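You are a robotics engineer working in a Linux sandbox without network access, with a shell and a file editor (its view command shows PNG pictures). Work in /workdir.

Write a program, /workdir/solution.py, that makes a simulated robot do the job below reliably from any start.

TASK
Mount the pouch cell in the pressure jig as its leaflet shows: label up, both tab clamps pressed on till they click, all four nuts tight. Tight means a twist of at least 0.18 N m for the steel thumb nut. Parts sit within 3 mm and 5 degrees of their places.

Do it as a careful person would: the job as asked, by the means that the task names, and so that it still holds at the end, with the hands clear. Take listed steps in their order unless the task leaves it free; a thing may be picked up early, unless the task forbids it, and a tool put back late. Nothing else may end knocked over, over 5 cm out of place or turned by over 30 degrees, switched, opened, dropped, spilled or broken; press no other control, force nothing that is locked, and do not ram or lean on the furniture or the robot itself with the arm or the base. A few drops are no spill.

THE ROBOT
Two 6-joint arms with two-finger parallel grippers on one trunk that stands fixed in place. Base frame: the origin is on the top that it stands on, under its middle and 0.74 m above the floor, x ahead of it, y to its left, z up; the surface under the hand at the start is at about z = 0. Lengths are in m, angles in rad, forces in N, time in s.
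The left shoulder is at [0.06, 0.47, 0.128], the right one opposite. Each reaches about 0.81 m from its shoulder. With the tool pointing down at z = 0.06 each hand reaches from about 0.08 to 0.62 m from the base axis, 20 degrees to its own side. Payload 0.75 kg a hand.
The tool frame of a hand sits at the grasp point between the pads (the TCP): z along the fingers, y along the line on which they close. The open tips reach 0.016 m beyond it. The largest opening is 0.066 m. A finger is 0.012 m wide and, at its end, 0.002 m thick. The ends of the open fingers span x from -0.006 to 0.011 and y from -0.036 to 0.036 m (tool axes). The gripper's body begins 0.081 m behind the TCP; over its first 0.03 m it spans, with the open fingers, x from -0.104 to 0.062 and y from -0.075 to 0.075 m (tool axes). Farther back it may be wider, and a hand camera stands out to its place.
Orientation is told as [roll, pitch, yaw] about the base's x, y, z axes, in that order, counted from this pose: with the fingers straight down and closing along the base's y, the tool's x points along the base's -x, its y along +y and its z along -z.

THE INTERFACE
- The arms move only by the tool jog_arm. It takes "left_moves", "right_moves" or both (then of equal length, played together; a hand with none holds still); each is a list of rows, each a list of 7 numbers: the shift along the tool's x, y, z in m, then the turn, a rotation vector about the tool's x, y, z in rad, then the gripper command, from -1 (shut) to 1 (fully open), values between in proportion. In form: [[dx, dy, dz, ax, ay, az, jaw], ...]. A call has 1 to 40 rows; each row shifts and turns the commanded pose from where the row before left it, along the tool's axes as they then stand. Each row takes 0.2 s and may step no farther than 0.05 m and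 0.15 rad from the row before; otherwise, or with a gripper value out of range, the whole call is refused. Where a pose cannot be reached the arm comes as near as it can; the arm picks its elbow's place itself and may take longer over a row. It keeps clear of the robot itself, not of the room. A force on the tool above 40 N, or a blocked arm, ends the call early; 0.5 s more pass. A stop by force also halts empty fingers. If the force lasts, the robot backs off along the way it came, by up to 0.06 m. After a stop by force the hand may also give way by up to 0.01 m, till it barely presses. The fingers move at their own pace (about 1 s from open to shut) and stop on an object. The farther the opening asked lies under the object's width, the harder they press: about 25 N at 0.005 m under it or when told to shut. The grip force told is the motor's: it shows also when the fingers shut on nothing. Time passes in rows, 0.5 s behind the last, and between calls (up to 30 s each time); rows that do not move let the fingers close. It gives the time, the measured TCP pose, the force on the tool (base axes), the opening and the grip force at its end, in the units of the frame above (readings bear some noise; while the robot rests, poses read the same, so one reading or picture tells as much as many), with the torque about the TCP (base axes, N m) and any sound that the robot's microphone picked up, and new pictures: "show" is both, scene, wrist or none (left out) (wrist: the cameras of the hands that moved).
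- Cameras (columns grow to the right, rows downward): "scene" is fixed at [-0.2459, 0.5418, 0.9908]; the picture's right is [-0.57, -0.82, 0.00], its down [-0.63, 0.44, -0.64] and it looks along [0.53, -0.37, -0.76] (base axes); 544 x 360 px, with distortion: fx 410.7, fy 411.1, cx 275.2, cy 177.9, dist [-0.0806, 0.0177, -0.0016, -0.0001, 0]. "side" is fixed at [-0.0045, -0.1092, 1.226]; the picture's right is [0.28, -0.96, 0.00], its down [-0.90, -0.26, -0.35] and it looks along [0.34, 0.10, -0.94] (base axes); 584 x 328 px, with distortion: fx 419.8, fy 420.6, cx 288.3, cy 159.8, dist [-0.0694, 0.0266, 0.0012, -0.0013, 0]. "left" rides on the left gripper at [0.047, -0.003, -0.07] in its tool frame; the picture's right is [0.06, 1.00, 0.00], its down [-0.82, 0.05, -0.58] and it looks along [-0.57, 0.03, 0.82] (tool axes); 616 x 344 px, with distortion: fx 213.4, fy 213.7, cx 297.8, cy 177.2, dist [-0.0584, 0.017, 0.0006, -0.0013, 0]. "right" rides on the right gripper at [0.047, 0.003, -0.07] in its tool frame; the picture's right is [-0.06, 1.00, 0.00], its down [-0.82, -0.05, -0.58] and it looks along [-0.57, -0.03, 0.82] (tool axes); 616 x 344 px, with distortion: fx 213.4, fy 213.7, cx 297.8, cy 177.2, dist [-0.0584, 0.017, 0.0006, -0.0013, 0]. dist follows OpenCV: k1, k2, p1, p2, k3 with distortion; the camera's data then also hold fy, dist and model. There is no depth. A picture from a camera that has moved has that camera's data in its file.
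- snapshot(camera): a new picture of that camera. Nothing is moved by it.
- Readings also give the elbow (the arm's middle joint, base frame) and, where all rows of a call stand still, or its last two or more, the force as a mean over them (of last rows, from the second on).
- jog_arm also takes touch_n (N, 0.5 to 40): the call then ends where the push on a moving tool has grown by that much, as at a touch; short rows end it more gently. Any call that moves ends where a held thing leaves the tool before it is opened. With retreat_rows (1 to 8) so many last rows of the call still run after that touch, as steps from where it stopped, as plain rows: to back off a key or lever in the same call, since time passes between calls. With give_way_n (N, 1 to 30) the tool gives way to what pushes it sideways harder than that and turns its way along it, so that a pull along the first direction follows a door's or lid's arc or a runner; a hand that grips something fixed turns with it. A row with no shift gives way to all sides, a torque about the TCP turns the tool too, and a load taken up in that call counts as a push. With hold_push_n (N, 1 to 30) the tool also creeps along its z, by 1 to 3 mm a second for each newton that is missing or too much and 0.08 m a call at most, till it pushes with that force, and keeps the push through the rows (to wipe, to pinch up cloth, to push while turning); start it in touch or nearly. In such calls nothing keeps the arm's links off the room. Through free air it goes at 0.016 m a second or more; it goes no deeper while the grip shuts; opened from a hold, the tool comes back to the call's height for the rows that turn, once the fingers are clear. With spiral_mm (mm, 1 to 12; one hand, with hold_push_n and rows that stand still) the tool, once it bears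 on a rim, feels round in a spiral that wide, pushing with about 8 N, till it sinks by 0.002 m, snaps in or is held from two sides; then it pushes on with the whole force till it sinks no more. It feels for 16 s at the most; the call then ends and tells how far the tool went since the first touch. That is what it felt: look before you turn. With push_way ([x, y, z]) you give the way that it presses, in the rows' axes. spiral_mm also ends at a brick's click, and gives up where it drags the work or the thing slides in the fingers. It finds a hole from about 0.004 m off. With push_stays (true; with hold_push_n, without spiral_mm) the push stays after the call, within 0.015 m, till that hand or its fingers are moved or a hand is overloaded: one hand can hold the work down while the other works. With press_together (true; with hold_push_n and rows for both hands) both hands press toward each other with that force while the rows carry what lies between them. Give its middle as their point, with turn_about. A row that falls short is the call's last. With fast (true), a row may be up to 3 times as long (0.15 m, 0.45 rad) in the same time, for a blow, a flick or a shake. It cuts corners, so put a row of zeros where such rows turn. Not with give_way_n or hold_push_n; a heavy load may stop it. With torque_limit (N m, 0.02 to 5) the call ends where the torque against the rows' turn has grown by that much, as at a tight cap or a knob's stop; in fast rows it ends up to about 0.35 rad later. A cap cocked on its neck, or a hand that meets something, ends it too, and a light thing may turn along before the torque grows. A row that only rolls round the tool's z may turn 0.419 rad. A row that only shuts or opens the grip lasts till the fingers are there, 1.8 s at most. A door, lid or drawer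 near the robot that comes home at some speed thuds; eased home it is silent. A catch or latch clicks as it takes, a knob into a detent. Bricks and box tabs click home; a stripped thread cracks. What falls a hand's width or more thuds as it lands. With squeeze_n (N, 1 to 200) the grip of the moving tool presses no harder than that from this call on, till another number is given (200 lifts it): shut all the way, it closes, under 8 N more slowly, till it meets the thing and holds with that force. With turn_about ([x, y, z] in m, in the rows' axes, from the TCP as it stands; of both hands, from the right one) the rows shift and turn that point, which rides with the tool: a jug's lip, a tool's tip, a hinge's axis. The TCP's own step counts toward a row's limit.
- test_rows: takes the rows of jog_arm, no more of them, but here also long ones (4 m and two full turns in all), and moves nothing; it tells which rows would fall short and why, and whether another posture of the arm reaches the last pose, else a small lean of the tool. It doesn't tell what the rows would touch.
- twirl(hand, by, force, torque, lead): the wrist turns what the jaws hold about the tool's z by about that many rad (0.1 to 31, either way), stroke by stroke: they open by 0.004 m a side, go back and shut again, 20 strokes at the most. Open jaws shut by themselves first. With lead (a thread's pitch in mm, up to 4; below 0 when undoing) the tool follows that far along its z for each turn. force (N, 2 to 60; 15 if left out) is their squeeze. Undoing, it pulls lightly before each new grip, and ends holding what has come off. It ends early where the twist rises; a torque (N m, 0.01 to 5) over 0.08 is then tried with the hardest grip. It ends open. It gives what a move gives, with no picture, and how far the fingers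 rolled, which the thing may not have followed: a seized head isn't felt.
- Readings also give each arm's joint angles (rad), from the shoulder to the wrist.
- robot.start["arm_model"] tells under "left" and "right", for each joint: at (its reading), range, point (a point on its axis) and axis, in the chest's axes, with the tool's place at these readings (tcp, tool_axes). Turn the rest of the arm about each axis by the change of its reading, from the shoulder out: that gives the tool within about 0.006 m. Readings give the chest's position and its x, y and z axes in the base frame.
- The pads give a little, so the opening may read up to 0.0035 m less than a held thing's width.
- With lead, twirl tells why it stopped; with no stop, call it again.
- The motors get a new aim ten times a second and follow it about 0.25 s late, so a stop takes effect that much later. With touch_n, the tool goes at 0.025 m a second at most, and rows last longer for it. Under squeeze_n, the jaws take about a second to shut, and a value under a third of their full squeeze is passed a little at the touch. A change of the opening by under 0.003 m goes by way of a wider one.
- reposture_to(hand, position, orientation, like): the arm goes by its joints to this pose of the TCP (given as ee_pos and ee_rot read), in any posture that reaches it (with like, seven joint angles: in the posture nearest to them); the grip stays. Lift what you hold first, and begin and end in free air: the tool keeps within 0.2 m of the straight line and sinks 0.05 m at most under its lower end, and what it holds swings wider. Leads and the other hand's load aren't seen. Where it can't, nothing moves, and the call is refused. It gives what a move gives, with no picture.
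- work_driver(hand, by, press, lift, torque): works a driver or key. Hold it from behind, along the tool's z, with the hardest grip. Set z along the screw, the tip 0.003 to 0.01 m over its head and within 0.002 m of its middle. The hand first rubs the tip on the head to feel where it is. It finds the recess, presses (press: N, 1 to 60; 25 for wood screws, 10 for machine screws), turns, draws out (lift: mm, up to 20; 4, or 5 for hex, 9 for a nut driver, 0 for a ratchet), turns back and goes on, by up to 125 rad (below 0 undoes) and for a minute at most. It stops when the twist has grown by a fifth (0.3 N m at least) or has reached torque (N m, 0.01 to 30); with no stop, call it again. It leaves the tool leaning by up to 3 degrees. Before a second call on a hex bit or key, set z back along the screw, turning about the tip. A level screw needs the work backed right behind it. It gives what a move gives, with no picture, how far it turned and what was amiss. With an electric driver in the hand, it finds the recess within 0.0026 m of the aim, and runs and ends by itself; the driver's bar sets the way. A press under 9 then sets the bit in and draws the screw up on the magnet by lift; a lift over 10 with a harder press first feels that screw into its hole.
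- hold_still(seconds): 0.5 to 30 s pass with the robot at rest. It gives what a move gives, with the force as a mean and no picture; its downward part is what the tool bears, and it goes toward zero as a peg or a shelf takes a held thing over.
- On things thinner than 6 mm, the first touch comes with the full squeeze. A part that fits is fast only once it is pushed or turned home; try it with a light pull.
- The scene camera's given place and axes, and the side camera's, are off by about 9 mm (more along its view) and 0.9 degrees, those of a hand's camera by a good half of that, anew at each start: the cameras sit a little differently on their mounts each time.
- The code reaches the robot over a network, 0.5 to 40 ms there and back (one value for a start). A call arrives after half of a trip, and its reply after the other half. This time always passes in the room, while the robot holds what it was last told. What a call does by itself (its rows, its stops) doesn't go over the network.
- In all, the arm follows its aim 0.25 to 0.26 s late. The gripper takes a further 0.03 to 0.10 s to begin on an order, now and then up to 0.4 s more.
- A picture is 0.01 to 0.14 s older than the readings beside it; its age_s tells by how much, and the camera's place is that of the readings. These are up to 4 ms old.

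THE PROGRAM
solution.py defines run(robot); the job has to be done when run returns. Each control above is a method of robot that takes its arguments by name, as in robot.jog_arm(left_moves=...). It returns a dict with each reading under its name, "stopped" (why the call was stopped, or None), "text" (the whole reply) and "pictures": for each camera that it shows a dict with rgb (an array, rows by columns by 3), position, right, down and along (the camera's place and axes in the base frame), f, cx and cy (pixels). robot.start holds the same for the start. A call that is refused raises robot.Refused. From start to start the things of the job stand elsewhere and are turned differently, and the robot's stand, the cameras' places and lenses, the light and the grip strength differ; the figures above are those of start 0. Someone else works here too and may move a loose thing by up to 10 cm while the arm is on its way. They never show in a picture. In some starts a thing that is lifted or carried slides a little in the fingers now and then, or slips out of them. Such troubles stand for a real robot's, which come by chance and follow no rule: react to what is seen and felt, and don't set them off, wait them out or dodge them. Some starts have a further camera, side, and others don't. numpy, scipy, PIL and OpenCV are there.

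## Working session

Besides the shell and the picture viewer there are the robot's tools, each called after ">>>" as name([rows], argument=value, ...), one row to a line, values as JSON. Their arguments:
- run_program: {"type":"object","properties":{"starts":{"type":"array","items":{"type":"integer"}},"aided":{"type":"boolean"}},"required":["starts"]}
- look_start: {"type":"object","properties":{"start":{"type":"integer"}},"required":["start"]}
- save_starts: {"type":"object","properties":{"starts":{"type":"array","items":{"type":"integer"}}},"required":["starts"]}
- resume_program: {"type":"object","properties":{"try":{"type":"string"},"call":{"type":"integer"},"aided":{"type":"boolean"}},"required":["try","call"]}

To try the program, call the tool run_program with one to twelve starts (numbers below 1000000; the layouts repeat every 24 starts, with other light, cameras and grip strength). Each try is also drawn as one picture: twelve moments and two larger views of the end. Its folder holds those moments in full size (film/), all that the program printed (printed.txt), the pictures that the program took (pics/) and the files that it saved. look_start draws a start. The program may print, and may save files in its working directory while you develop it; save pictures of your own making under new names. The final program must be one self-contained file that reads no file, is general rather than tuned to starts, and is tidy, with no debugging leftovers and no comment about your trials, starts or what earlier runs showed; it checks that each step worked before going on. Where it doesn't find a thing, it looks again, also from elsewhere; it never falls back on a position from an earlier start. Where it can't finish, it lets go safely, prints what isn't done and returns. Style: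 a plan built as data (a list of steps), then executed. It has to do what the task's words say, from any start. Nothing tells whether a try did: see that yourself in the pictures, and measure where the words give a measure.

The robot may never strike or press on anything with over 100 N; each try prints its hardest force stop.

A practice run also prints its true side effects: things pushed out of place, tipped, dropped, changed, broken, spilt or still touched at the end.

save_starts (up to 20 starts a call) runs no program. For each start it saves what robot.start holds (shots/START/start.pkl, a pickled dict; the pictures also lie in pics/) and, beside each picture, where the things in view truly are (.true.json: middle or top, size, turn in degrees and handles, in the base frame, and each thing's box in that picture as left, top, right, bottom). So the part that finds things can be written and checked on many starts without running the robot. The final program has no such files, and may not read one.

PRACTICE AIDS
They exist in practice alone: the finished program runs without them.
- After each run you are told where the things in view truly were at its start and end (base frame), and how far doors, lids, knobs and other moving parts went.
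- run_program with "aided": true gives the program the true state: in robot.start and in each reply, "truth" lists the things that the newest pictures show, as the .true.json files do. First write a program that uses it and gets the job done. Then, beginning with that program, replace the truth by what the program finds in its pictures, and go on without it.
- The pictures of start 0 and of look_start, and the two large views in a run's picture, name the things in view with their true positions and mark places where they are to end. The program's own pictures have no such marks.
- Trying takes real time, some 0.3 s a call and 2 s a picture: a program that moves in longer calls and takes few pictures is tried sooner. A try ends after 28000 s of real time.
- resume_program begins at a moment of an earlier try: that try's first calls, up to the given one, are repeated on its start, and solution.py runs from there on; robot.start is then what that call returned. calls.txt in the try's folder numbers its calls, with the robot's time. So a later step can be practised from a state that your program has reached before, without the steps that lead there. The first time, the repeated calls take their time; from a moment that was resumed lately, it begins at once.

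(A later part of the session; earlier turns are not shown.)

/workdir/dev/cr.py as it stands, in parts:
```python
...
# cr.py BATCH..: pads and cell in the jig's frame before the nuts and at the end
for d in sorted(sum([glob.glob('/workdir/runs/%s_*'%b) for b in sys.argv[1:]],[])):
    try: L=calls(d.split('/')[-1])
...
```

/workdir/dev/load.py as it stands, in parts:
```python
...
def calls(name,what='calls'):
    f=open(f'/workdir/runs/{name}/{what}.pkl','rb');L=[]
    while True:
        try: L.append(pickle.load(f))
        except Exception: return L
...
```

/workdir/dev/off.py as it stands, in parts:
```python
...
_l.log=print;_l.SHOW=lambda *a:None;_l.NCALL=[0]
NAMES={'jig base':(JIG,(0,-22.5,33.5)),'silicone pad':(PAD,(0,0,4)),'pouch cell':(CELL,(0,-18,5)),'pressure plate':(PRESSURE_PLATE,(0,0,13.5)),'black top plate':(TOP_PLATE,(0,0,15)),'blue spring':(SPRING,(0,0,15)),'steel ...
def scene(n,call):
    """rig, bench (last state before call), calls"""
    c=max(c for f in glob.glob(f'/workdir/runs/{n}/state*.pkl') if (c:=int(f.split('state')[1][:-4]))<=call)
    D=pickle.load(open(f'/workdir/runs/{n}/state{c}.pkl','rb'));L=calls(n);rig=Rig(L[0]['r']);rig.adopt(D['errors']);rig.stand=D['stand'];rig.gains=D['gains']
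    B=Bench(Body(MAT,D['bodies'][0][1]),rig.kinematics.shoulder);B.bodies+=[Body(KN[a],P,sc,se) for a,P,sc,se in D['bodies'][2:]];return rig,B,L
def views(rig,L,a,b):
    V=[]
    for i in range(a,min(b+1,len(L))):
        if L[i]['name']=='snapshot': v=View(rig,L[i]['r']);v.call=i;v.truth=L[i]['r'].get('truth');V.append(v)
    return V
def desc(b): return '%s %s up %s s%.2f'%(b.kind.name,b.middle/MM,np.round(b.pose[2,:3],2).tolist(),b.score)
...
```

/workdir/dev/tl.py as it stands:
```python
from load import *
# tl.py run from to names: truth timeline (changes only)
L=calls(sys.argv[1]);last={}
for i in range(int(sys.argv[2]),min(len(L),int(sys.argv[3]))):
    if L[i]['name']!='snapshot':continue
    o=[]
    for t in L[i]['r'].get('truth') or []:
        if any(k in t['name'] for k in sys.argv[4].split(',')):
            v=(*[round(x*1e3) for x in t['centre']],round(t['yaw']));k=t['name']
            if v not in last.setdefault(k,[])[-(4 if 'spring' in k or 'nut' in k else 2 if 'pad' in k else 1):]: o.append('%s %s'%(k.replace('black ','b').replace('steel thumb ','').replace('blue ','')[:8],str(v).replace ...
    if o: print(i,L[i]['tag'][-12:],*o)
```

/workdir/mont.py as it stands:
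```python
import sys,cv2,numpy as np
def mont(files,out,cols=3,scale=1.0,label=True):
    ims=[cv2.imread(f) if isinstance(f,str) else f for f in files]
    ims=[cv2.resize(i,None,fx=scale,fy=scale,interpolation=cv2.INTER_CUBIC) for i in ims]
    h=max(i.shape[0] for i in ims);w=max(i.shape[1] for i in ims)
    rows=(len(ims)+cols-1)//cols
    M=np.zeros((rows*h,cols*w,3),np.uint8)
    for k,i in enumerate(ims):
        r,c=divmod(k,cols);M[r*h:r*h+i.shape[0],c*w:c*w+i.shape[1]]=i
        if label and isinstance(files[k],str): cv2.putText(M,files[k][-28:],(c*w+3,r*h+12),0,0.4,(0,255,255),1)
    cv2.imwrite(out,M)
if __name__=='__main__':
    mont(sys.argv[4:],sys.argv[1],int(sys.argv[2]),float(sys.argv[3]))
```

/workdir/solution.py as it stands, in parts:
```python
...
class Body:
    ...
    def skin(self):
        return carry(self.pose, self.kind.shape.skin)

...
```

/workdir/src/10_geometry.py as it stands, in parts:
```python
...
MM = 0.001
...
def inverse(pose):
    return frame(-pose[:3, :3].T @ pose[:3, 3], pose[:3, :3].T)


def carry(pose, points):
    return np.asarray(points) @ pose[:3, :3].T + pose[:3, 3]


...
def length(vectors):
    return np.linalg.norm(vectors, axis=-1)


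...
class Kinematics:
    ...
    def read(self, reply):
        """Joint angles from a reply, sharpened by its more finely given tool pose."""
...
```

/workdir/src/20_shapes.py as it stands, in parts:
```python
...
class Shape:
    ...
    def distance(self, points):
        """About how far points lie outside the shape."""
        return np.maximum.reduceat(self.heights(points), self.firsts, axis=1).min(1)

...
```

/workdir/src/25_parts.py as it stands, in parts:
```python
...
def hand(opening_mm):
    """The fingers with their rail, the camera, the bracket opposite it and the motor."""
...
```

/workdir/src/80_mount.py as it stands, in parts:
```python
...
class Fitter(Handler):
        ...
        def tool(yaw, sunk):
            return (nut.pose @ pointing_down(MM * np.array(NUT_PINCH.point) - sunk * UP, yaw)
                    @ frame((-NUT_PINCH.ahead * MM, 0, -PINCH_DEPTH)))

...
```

```bash
cd /workdir/dev && cat > ry.py <<'E'
from load import *
# ry.py BATCH: the red clamp's yaw on the jig over time
for d in sorted(glob.glob('/workdir/runs/%s_*'%sys.argv[1])):
    r=d.split('/')[-1];L=calls(r);o=[];last=None
    for i,c in enumerate(L):
        T=c['r'].get('truth') or [] if c['name']=='snapshot' else []
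        J=[t for t in T if t['name']=='jig base'];R=[t for t in T if t['name'].startswith('red')]
        if J and R and R[0]['centre'][2]>.035 and length(np.subtract(R[0]['centre'],J[0]['centre'])[:2])<.06 and R[0]['centre'][2]<.045:
            y=(R[0]['yaw']-J[0]['yaw']+180)%360-180
            if last is None or abs(y-last)>1: o.append('%d %s:%d'%(i,c['tag'][-9:],y));last=y
    print(r,*o,'end',y)
E
python ry.py 033; python tl.py 033_start92 0 420 "jig base,cell" | cut -c1-100 | awk 'NR<8||/jig/||NR>34'; cat off.py; grep -n "CONVINCING" ../src/45*; sed -n '/== press on the red/,/== press on the black/p' ../runs/033_start92/log.txt | grep -E "enter|clip|HEARD"
```

```text
033_start72 157 red clamp:0 end 0.0
033_start73 153 red clamp:3 end 3.0
033_start74 129 red clamp:1 end 1.0
033_start75 150 red clamp:1 216 ack clamp:-1 252 ack clamp:1 end 1.0
033_start82 162 red clamp:2 end 1.0
033_start84 160 red clamp:3 end 4.0
033_start86 152 red clamp:0 end 0.0
033_start88 130 red clamp:1 end 0.0
033_start89 155 red clamp:0 end -1.0
033_start90 122 red clamp:1 end 1.0
033_start91 243 red clamp:0 end 0.0
033_start92 482 red clamp:-1 end -1.0
3 e table over jig base (149,184,53,7) pouch ce (331,462,11,-84)
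108 ll, label up jig base (150,184,53,7) pouch ce (330,463,46,-84)
110 ll, label up pouch ce (348,460,48,-89)
116 ll, label up pouch ce (350,462,11,-89)
131 ll, label up pouch ce (347,462,45,-89)
133 ll, label up pouch ce (368,460,52,-90)
139 ll, label up pouch ce (371,462,11,-89)
221 ll, label up jig base (152,187,53,9)
350 ll, label up jig base (154,190,53,11)
369 ll, label up pouch ce (388,463,50,-119)
375 ll, label up pouch ce (387,463,11,-119)
389 ll, label up pouch ce (386,462,45,-119)
391 ll, label up pouch ce (152,175,127,11)
393 ll, label up pouch ce (153,195,60,11)
402 ll, label up pouch ce (154,194,32,11)
from load import *
import load as _l
KN={k.name:k for k in KINDS+[MAT]}
_l.log=print;_l.SHOW=lambda *a:None;_l.NCALL=[0]
NAMES={'jig base':(JIG,(0,-22.5,33.5)),'silicone pad':(PAD,(0,0,4)),'pouch cell':(CELL,(0,-18,5)),'pressure plate':(PRESSURE_PLATE,(0,0,13.5)),'black top plate':(TOP_PLATE,(0,0,15)),'blue spring':(SPRING,(0,0,15)),'steel thumb nut':(NUT,(0,0,7)),'red tab clamp':(RED_CLAMP,(0,0,4.5)),'black tab clamp':(BLACK_CLAMP,(0,0,4.5))}
def scene(n,call):
    """rig, bench (last state before call), calls"""
    c=max(c for f in glob.glob(f'/workdir/runs/{n}/state*.pkl') if (c:=int(f.split('state')[1][:-4]))<=call)
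    D=pickle.load(open(f'/workdir/runs/{n}/state{c}.pkl','rb'));L=calls(n);rig=Rig(L[0]['r']);rig.adopt(D['errors']);rig.stand=D['stand'];rig.gains=D['gains']
    B=Bench(Body(MAT,D['bodies'][0][1]),rig.kinematics.shoulder);B.bodies+=[Body(KN[a],P,sc,se) for a,P,sc,se in D['bodies'][2:]];return rig,B,L
def views(rig,L,a,b):
    V=[]
    for i in range(a,min(b+1,len(L))):
        if L[i]['name']=='snapshot': v=View(rig,L[i]['r']);v.call=i;v.truth=L[i]['r'].get('truth');V.append(v)
    return V
def desc(b): return '%s %s up %s s%.2f'%(b.kind.name,b.middle/MM,np.round(b.pose[2,:3],2).tolist(),b.score)
def tr(v,key): return [(t['centre'],t['yaw'],t['tilt']) for t in v.truth or [] if key in t['name']]
107:    FAINT, CONVINCING, CERTAIN = 0.13, 0.2, 0.38     # degrees of agreement with the pictures
191:        found = [body for body in found if body.score > self.CONVINCING
   enter [0. 0.] [-0.9 -0.6  3.3] [-1.2, 1.5, 5.2]
   enter [0. 0.] [-0.9 -2.2  4.2] [-2.0, -1.3, 10.9]
   enter [0.7 0. ] [ 0.9 -0.9  4.1] [-2.7, 8.7, 11.3]
   enter [0.  0.7] [-0.8 -0.7  3. ] [-2.4, 6.1, 10.7]
   enter [-0.7  0. ] [-0.6 -2.6  3.8] [-2.9, 6.0, 6.5]
   enter [-0.  -0.7] [ 0.3 -2.2  3.9] [0.5, -1.0, 8.0]
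   enter [1.4 0. ] [ 1.1 -1.8  4.1] [-1.1, -3.4, 8.5]
   enter [0.7 1.2] [-1.6 -0.1  1.9] [-0.5, -2.3, 6.1]
   clip [-1.2  0.1  1. ] [-4.6, 11.0, 6.2]
   clip + [-1.3 -0.2  0.9] [-2.2, -0.5, 12.9]
   clip + [-1.3 -0.3  0.8] [-0.9, 1.2, 12.6]
   clip + [-1.4 -0.4  0.6] [-1.7, 3.8, 15.7]
   HEARD ['snap'] [478]
```

```bash
cd /workdir/dev && python - <<'E'
from off import *
rig,B,L=scene('033_start72',64)
for i in (61,63,64):
    r=L[i]['r'];q=rig.kinematics.read(r);T=rig.tool(q);print(i,np.round(q,2).tolist(),T[:3,3]/MM,'z',np.round(T[:3,2],2).tolist(),'x',np.round(T[:3,0],2).tolist(),r['left_ft_force'],r['left_torque'],r['left_elbow'])
    P=carry(T,hand(49).points);print('  lowest',P[P[:,2].argmin()]/MM,'radius min',rig.kinematics.distance(P).min()/MM,P[rig.kinematics.distance(P).argmin()]/MM)
    for b in B.bodies[1:]:
        d=hand(49).distance(carry(inverse(T),b.skin));
        if d.min()<.02: print('  ',desc(b),d.min()/MM,b.skin[d.argmin()]/MM)
print([ (np.round(j['range'],2).tolist()) for j in L[0]['r']['arm_model']['left']['joints']] if 'joints' in L[0]['r']['arm_model']['left'] else L[0]['r']['arm_model']['left'].keys())
for i in range(65,72):
    r=L[i]['r'];print(i,L[i]['name'],r['left_ee_pos'],r['left_joint angles'],r['left_ft_force'])
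E
ls ../runs/033_start72/film | head -3
```

```text
61 [1.4, -0.06, 2.55, -0.87, 1.33, -0.73] [232.1 344.4  78.1] z [0.67, 0.47, -0.57] x [0.53, 0.23, 0.82] [0.7, -0.8, 1.6] [0.23, -0.07, 0.19] [0.067, 0.4288, 0.4302]
  lowest [119.  233.9  48.3] radius min 124.0227298069147 [124.7 364.2 106.6]
63 [1.44, 0.09, 2.6, -0.95, 1.25, -0.52] [232.2 343.3  45.2] z [0.72, 0.45, -0.53] x [0.49, 0.23, 0.84] [-1.7, 1.0, 14.8] [-1.06, 1.87, -0.05] [0.0697, 0.3833, 0.4215]
  lowest [118.3 235.4   9.4] radius min 122.13182945625334 [123.8 365.9  67.3]
   jig base [308.9 211.9  15.2] up [-0.0, -0.0, 1.0] s0.56 12.702292 [244.6 248.2 104.2]
   silicone pad [109.6 232.5   3.9] up [0.0, -0.0, 1.0] s0.68 2.6222122 [104.4 261.    7.5]
64 [1.43, 0.09, 2.6, -0.97, 1.24, -0.53] [233.9 341.1  44.3] z [0.72, 0.44, -0.54] x [0.5, 0.22, 0.84] [-0.6, 2.0, 6.5] [-1.0, 1.44, -0.3] [0.0718, 0.3848, 0.4214]
  lowest [118.  234.9   9.6] radius min 123.51880224292452 [124.2 364.5  68.2]
   jig base [308.9 211.9  15.2] up [-0.0, -0.0, 1.0] s0.56 13.037651 [244.6 248.2 104.2]
   silicone pad [109.6 232.5   3.9] up [0.0, -0.0, 1.0] s0.68 2.737341 [104.4 261.    7.5]
dict_keys(['at', 'range', 'point', 'axis', 'slides', 'tcp', 'tool_axes'])
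65 jog_arm [0.2318, 0.3452, 0.1599] [1.438, -0.309, 0.0, 2.463, -0.878, 1.567, -0.956] [-1.2, 1.8, -2.7]
66 reposture_to [0.2315, 0.3453, 0.1596] [1.438, -0.309, 0.0, 2.463, -0.876, 1.567, -0.956] [0.0, -0.7, 3.2]
67 jog_arm [0.2904, 0.3619, 0.0857] [0.25, 0.424, 0.0, 1.815, 0.255, 1.89, 0.147] [-4.1, 1.1, 0.9]
68 snapshot [0.2904, 0.3619, 0.0857] [0.25, 0.424, 0.0, 1.815, 0.255, 1.89, 0.147] [-4.1, 1.1, 0.9]
69 jog_arm [0.2896, 0.3612, 0.0508] [0.255, 0.501, 0.0, 1.833, 0.248, 1.805, 0.124] [-5.9, 1.5, 0.7]
70 jog_arm [0.2898, 0.3611, 0.0501] [0.255, 0.503, 0.0, 1.833, 0.248, 1.803, 0.122] [-11.1, 3.8, 14.4]
71 jog_arm [0.2896, 0.3615, 0.0507] [0.253, 0.503, 0.0, 1.831, 0.248, 1.806, 0.12] [-3.9, 0.8, 1.1]
00_0s.png
01_67s.png
02_117s.png
```

```bash
cd /workdir && grep -H "TROUBLE.*\(left the tool\|slid\|do not hold\|not to be seen in the f\)" runs/0[23]*/log.txt | sed -E 's/runs\/([^/]*)\/log.txt:TROUBLE/\1/; s/the arm did not get through: stopped in//; s/\(left hand\): the held thing//; s/; the commanded pose is now the measured one//; s/'"'"'//g' | cut -c1-190; cat src/45_search.py
```

```text
025_start12 screw on nut 4  row 19  left the tool [776] [screw_on, turn_nut, follow, play]
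025_start3 screw on nut 4  row 18  left the tool [793] [screw_on, turn_nut, follow, play]
031_start53 lay in the lower pad  row 14  left the tool [55] [lay_in, bring, glide, follow, play]
031_start55 screw on nut 4  row 8  left the tool [671] [screw_on, bring, fetch, take, glide, follow, play]
033_start72 screw on nut 1  row 8  left the tool [446] [screw_on, bring, fetch, take, glide, follow, play]
033_start73 put on spring 2 the spring has slid too far in the fingers [326] [thread_on, bring, insist_on_firm_hold]
033_start88 screw on nut 1  row 8  left the tool [592] [screw_on, bring, fetch, take, glide, follow, play]
033_start88 screw on nut 1  row 8  left the tool [617] [screw_on, bring, fetch, take, glide, follow, play]
033_start90 screw on nut 3  row 7  left the tool [512] [screw_on, bring, travel, swing, follow, play]
033_start91 lay in the upper pad the silicone pad has slid too far in the fingers [334] [lay_in, bring, sight, insist_on_firm_hold]


# ---------------------------------------------------------------- searching

class Evidence:
    """For a grid of points over the table: how far the views agree on each colour there."""

    CELL, LAYER, LAYERS, RIM = 2 * MM, 3 * MM, 14, 50

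    def __init__(self, views, low, high):
        self.low = np.array(low)
        columns, rows = ((np.array(high) - low) / self.CELL).astype(int) + 1
        self.places = self.low + self.CELL * np.dstack(np.meshgrid(range(columns), range(rows)))
        sums = np.zeros((self.LAYERS, rows, columns, len(COLOURS)), np.float32)
        for view in views:
            steepness = np.maximum(-view.rig.pixel_rays @ np.float32(view.camera[2, :3]), 0)
            weight = (view.open_pixels() > 0) * steepness ** 4 * np.float32(0.25 / view.eye[2]) ** 2
            planes = view.tints * weight[..., None]
            for level, layer in enumerate(sums):
                grid = [[self.CELL, 0, low[0]], [0, self.CELL, low[1]], [0, 0, level * self.LAYER], [0, 0, 1]]
                layer += cv2.warpPerspective(planes, view.projection @ grid, (columns, rows),
                                             flags=cv2.INTER_LINEAR | cv2.WARP_INVERSE_MAP)
        total = sums[..., list(COLOURS).index("mirror")] / 255 + 0.02
        self.shares = {colour: np.pad(np.uint8(sums[..., i] / total), [(0, 0)] + 2 * [(self.RIM, self.RIM)])
                       for i, colour in enumerate(COLOURS)}

    def mean(self, colour, points):
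        """For each place: the mean share of the colour at these offsets from it."""
        rows, columns = self.places.shape[:2]
        total = np.zeros((rows, columns), np.uint16)
        for x, y, z in np.round(points / [self.CELL, self.CELL, self.LAYER]).astype(int) + [self.RIM, self.RIM, 0]:
            total += self.shares[colour][min(max(z, 0), self.LAYERS - 1), y:y + rows, x:x + columns]
        return total / np.float32(255 * len(points))

    def match(self, shape, pose):
        """For each place: how like the shape, lying so, the colours are."""
        seen = ~shape.hides(shape.spots, carry(inverse(pose), 10 * UP))
        spots, colours = carry(pose, shape.spots[seen]), shape.colours[seen]
        names, counts = np.unique(colours, return_counts=True)
        weights = np.float32(counts ** 0.3 / (counts ** 0.3).sum())
        score = np.prod([(self.mean(name, thinned(spots[colours == name], 50)) + 0.02) ** weight
                         for name, weight in zip(names, weights)], axis=0)
        outline, main = carry(pose, shape.skin), names[counts.argmax()]
        around = outline[np.argmax(outline @ spokes(12).T, axis=0)] + 7 * MM * spokes(12)
        around[:, 2] = outline[:, 2].max()
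        return score if main == "metal" else score * (1 - 0.8 * self.mean(main, around))

    def proposals(self, kind, free, count):
        """Groups of likely poses at the `count` likeliest of the free places."""
        peaks = []
        for rest, floor in itertools.product(kind.rests(), (0.0, MAT_TOP)):
            pose = shifted(rest, floor * UP)
            score = cv2.GaussianBlur(self.match(kind.shape, pose), (0, 0), 0.6) * free
            for _ in range(count):
                _, best, _, (x, y) = cv2.minMaxLoc(score)
                peaks.append((best, self.places[y, x], shifted(pose, [*self.places[y, x], 0])))
                cv2.circle(score, (x, y), 7, 0, -1)
        groups = []
        for best, place, pose in sorted(peaks, key=lambda peak: -peak[0]):
            poses = next((poses for middle, poses in groups if length(middle - place) < 14 * MM), None)
            if poses is not None:
                poses.append(pose)
            elif best > 0.15:
                groups.append((place, [pose]))
        return [poses for _, poses in groups[:count]]

    def mat_poses(self):
        """Both ways in which the mat can lie on the largest patch of its colour."""
        blue = cv2.morphologyEx(np.uint8(self.mean("mat", MAT_TOP * UP[None]) > 0.5), cv2.MORPH_OPEN, np.ones((5, 5)))
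        outlines = cv2.findContours(blue, cv2.RETR_EXTERNAL, cv2.CHAIN_APPROX_SIMPLE)[0]
        if not outlines:
            raise Trouble("the kit mat is not in sight")
        middle, (width, depth), degrees = cv2.minAreaRect(max(outlines, key=cv2.contourArea))
        return [frame([*(self.low + self.CELL * np.array(middle)), 0],
                      about(2, (degrees + 90 * (width > depth) + flip) * DEG)) for flip in (0, 180)]


def thinned(points, count):
    return points[np.random.default_rng(0).permutation(len(points))[:count]]


@dataclass(eq=False)
class Body:
    kind: Kind
    pose: np.ndarray
    score: float = 0.0
    seat: np.ndarray = None     # once mounted, its pose on the jig

    @property
    def middle(self):
        return carry(self.pose, self.kind.shape.middle)

    @property
    def skin(self):
        return carry(self.pose, self.kind.shape.skin)

    def distance(self, points):
        return self.kind.shape.distance(carry(inverse(self.pose), points))

    def holds(self, point):
        return self.distance(point[None])[0] < 2 * MM


class Bench:
    """What is known to lie where."""

    FAINT, CONVINCING, CERTAIN = 0.13, 0.2, 0.38     # degrees of agreement with the pictures

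    def __init__(self, mat, shoulder):
        self.mat, self.shoulder = mat, shoulder
        self.bodies = [mat, Body(Kind("robot", 1, robot_shape(shoulder), 2 * np.pi), np.eye(4))]
        self.mishaps = []       # tool poses that were aimed for when something went wrong

    def loose(self, kind):
        return [body for body in self.bodies if body.kind is kind and body.seat is None]

    def near(self, place, reach, *but):
        """(shape, pose) of the bodies that come within reach of a place."""
        return [(body.kind.shape, body.pose) for body in self.bodies
                if body not in but and length((body.pose[:3, 3] - place)[:2]) < reach + body.kind.shape.size]

    def shown(self, body, views):
        return agreement(body.kind.shape, body.pose, views, self.near(body.middle, 0.06, body))

    def floor(self, points):
        """The height of the table, the mat or the arm's foot under points."""
        return MAT_TOP * ((np.abs(carry(inverse(self.mat.pose), points)[..., :2]) < MAT_HALF).all(-1)
                          | (((points - self.shoulder) @ spokes(8).T).max(-1) < FOOT_HALF))

    def hover(self, kind, pose):
        """How far a part at this pose is above what it should rest on."""
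        skin = carry(pose, kind.shape.skin)
        floor = np.min([self.floor(skin + 2 * MM * aside) for aside in spokes(4)], axis=0)
        return (skin[:, 2] - floor).min() - kind.foot

    def laid_flat(self, kind, pose):
        """The nearest pose in which the part lies in one of its usual ways."""
        ups = [pose[:3, :3] @ kind.lying(*way)[2, :3] for way in kind.ways]
        middle = carry(pose, kind.shape.middle)
        pose = frame(middle, rot(np.cross(max(ups, key=lambda up: up[2]), UP))) @ shifted(pose, -middle)
        return shifted(pose, -self.hover(kind, pose) * UP)

    def trust(self, places):
        """Less than 1 behind the mat, where the leaflet stands with its pictures of the parts."""
        return np.where((places - self.mat.pose[:2, 3]) @ self.mat.pose[:2, 0] > MAT_HALF[0] + 0.03, 0.7, 1.0)

    def plausible(self, kind, pose, others):
        """From 0 to 1: whether a part at this pose rests on the floor or on others, and is not sunk into them."""
        skin = carry(pose, kind.shape.skin)
        gaps = np.min([skin[:, 2] + MM, *(shape.distance(carry(inverse(at), skin)) for shape, at in others)], axis=0)
        hover = min(self.hover(kind, pose), max(gaps.min(), 0))
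        return self.trust(pose[:2, 3]) * ((gaps < -1.5 * MM).mean() < 0.3) / (1 + (hover / (5 * MM)) ** 2)

    def examine(self, kind, poses, views, on_floor=True):
        """The resting body that fits best, starting from the first few poses or, while in doubt, from all."""
        others = self.near(poses[0][:3, 3], 0.06)
        tried, best = [], Body(kind, poses[0], -1.0)
        for pose in poses:
            pose = shifted(pose, -on_floor * self.hover(kind, pose) * UP)
            if len(tried) > 2 * len(kind.ways) and not self.FAINT < best.score < self.CERTAIN:
                break
            if any(alike(kind, pose, other) for other in tried):
                continue
            tried.append(pose)
            free = kind.righted(fit(kind.shape, pose, views, others, doubt_of(5, 2.5, 8, 12)))
            flat = fit(kind.shape, self.laid_flat(kind, free), views, others, doubt_of(3, 0.3, 0.4, 8), (3, 2))
            for fitted, credit in ((free, 0.93), (flat, 1.0)):
                score = credit * self.plausible(kind, fitted, others) * agreement(kind.shape, fitted, views, others)
                if score > best.score:
                    best = Body(kind, kind.righted(fitted), score)
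        return best

    def search(self, kind, evidence, views):
        """Adds those of a kind that are still missing, as far as the views show them."""
        missing = kind.count - sum(body.kind is kind for body in self.bodies)
        if not missing:
            return
        free = self.trust(evidence.places)
        for body in self.bodies:
            for piece in body.kind.shape.pieces[body.kind is MAT:]:
                cells = (carry(body.pose, piece.points)[:, :2] - evidence.low) / evidence.CELL
                cv2.fillConvexPoly(free, cv2.convexHull(cells.round().astype(np.int32)), 0)
        found = []
        for count, poses in enumerate(evidence.proposals(kind, free, 4 * missing + 8)):
            if count > missing and sum(body.score > self.CERTAIN for body in found) >= missing:
                break
            body = self.examine(kind, poses, best_views(views, carry(poses[0], kind.shape.spots), 4))
            same = [other for other in found if other.holds(body.middle)]
            found = [other for other in found if other not in same] + [max([body, *same], key=score_of)]
        self.last=found #DBG
        found = [body for body in found if body.score > self.CONVINCING
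                 and not any(other.holds(body.middle) for other in self.bodies if other.kind is not MAT)]
        self.bodies += sorted(found, key=score_of)[-missing:]


def score_of(body):
    return body.score


def alike(kind, pose, other):
    turn = inverse(other) @ pose
    angle = length(rotvec(turn[:3, :3])) if kind.period else length(turn[:3, 2] - UP)
    return length(carry(turn, kind.shape.middle) - kind.shape.middle) < 8 * MM and angle < 20 * DEG


def best_views(views, points, count):
    def worth(view):
        return view.pixels(points)[1].mean() * view.eye[2] / length(view.eye - points.mean(0)) ** 3

    return sorted(views, key=worth)[-count:]


def level_on_mat(rig, views):
    """Finds the mat and shifts the frame so that the table under it lies level at height zero."""
    poses = [fit(MAT.shape, pose, views, [], doubt_of(5, 8, 1.5, 1), (12, 6, 3, 2))
             for pose in Evidence(views, *WORK_AREA).mat_poses()]
    seen = max(poses, key=lambda pose: agreement(MAT.shape, pose, views, []))
    level = frame(seen[:3, 3] * [1, 1, 0], about(2, heading(seen)))
    rig.stand = level @ inverse(seen) @ rig.stand
    for view in views:
        view.place()
    return Body(MAT, level)
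```

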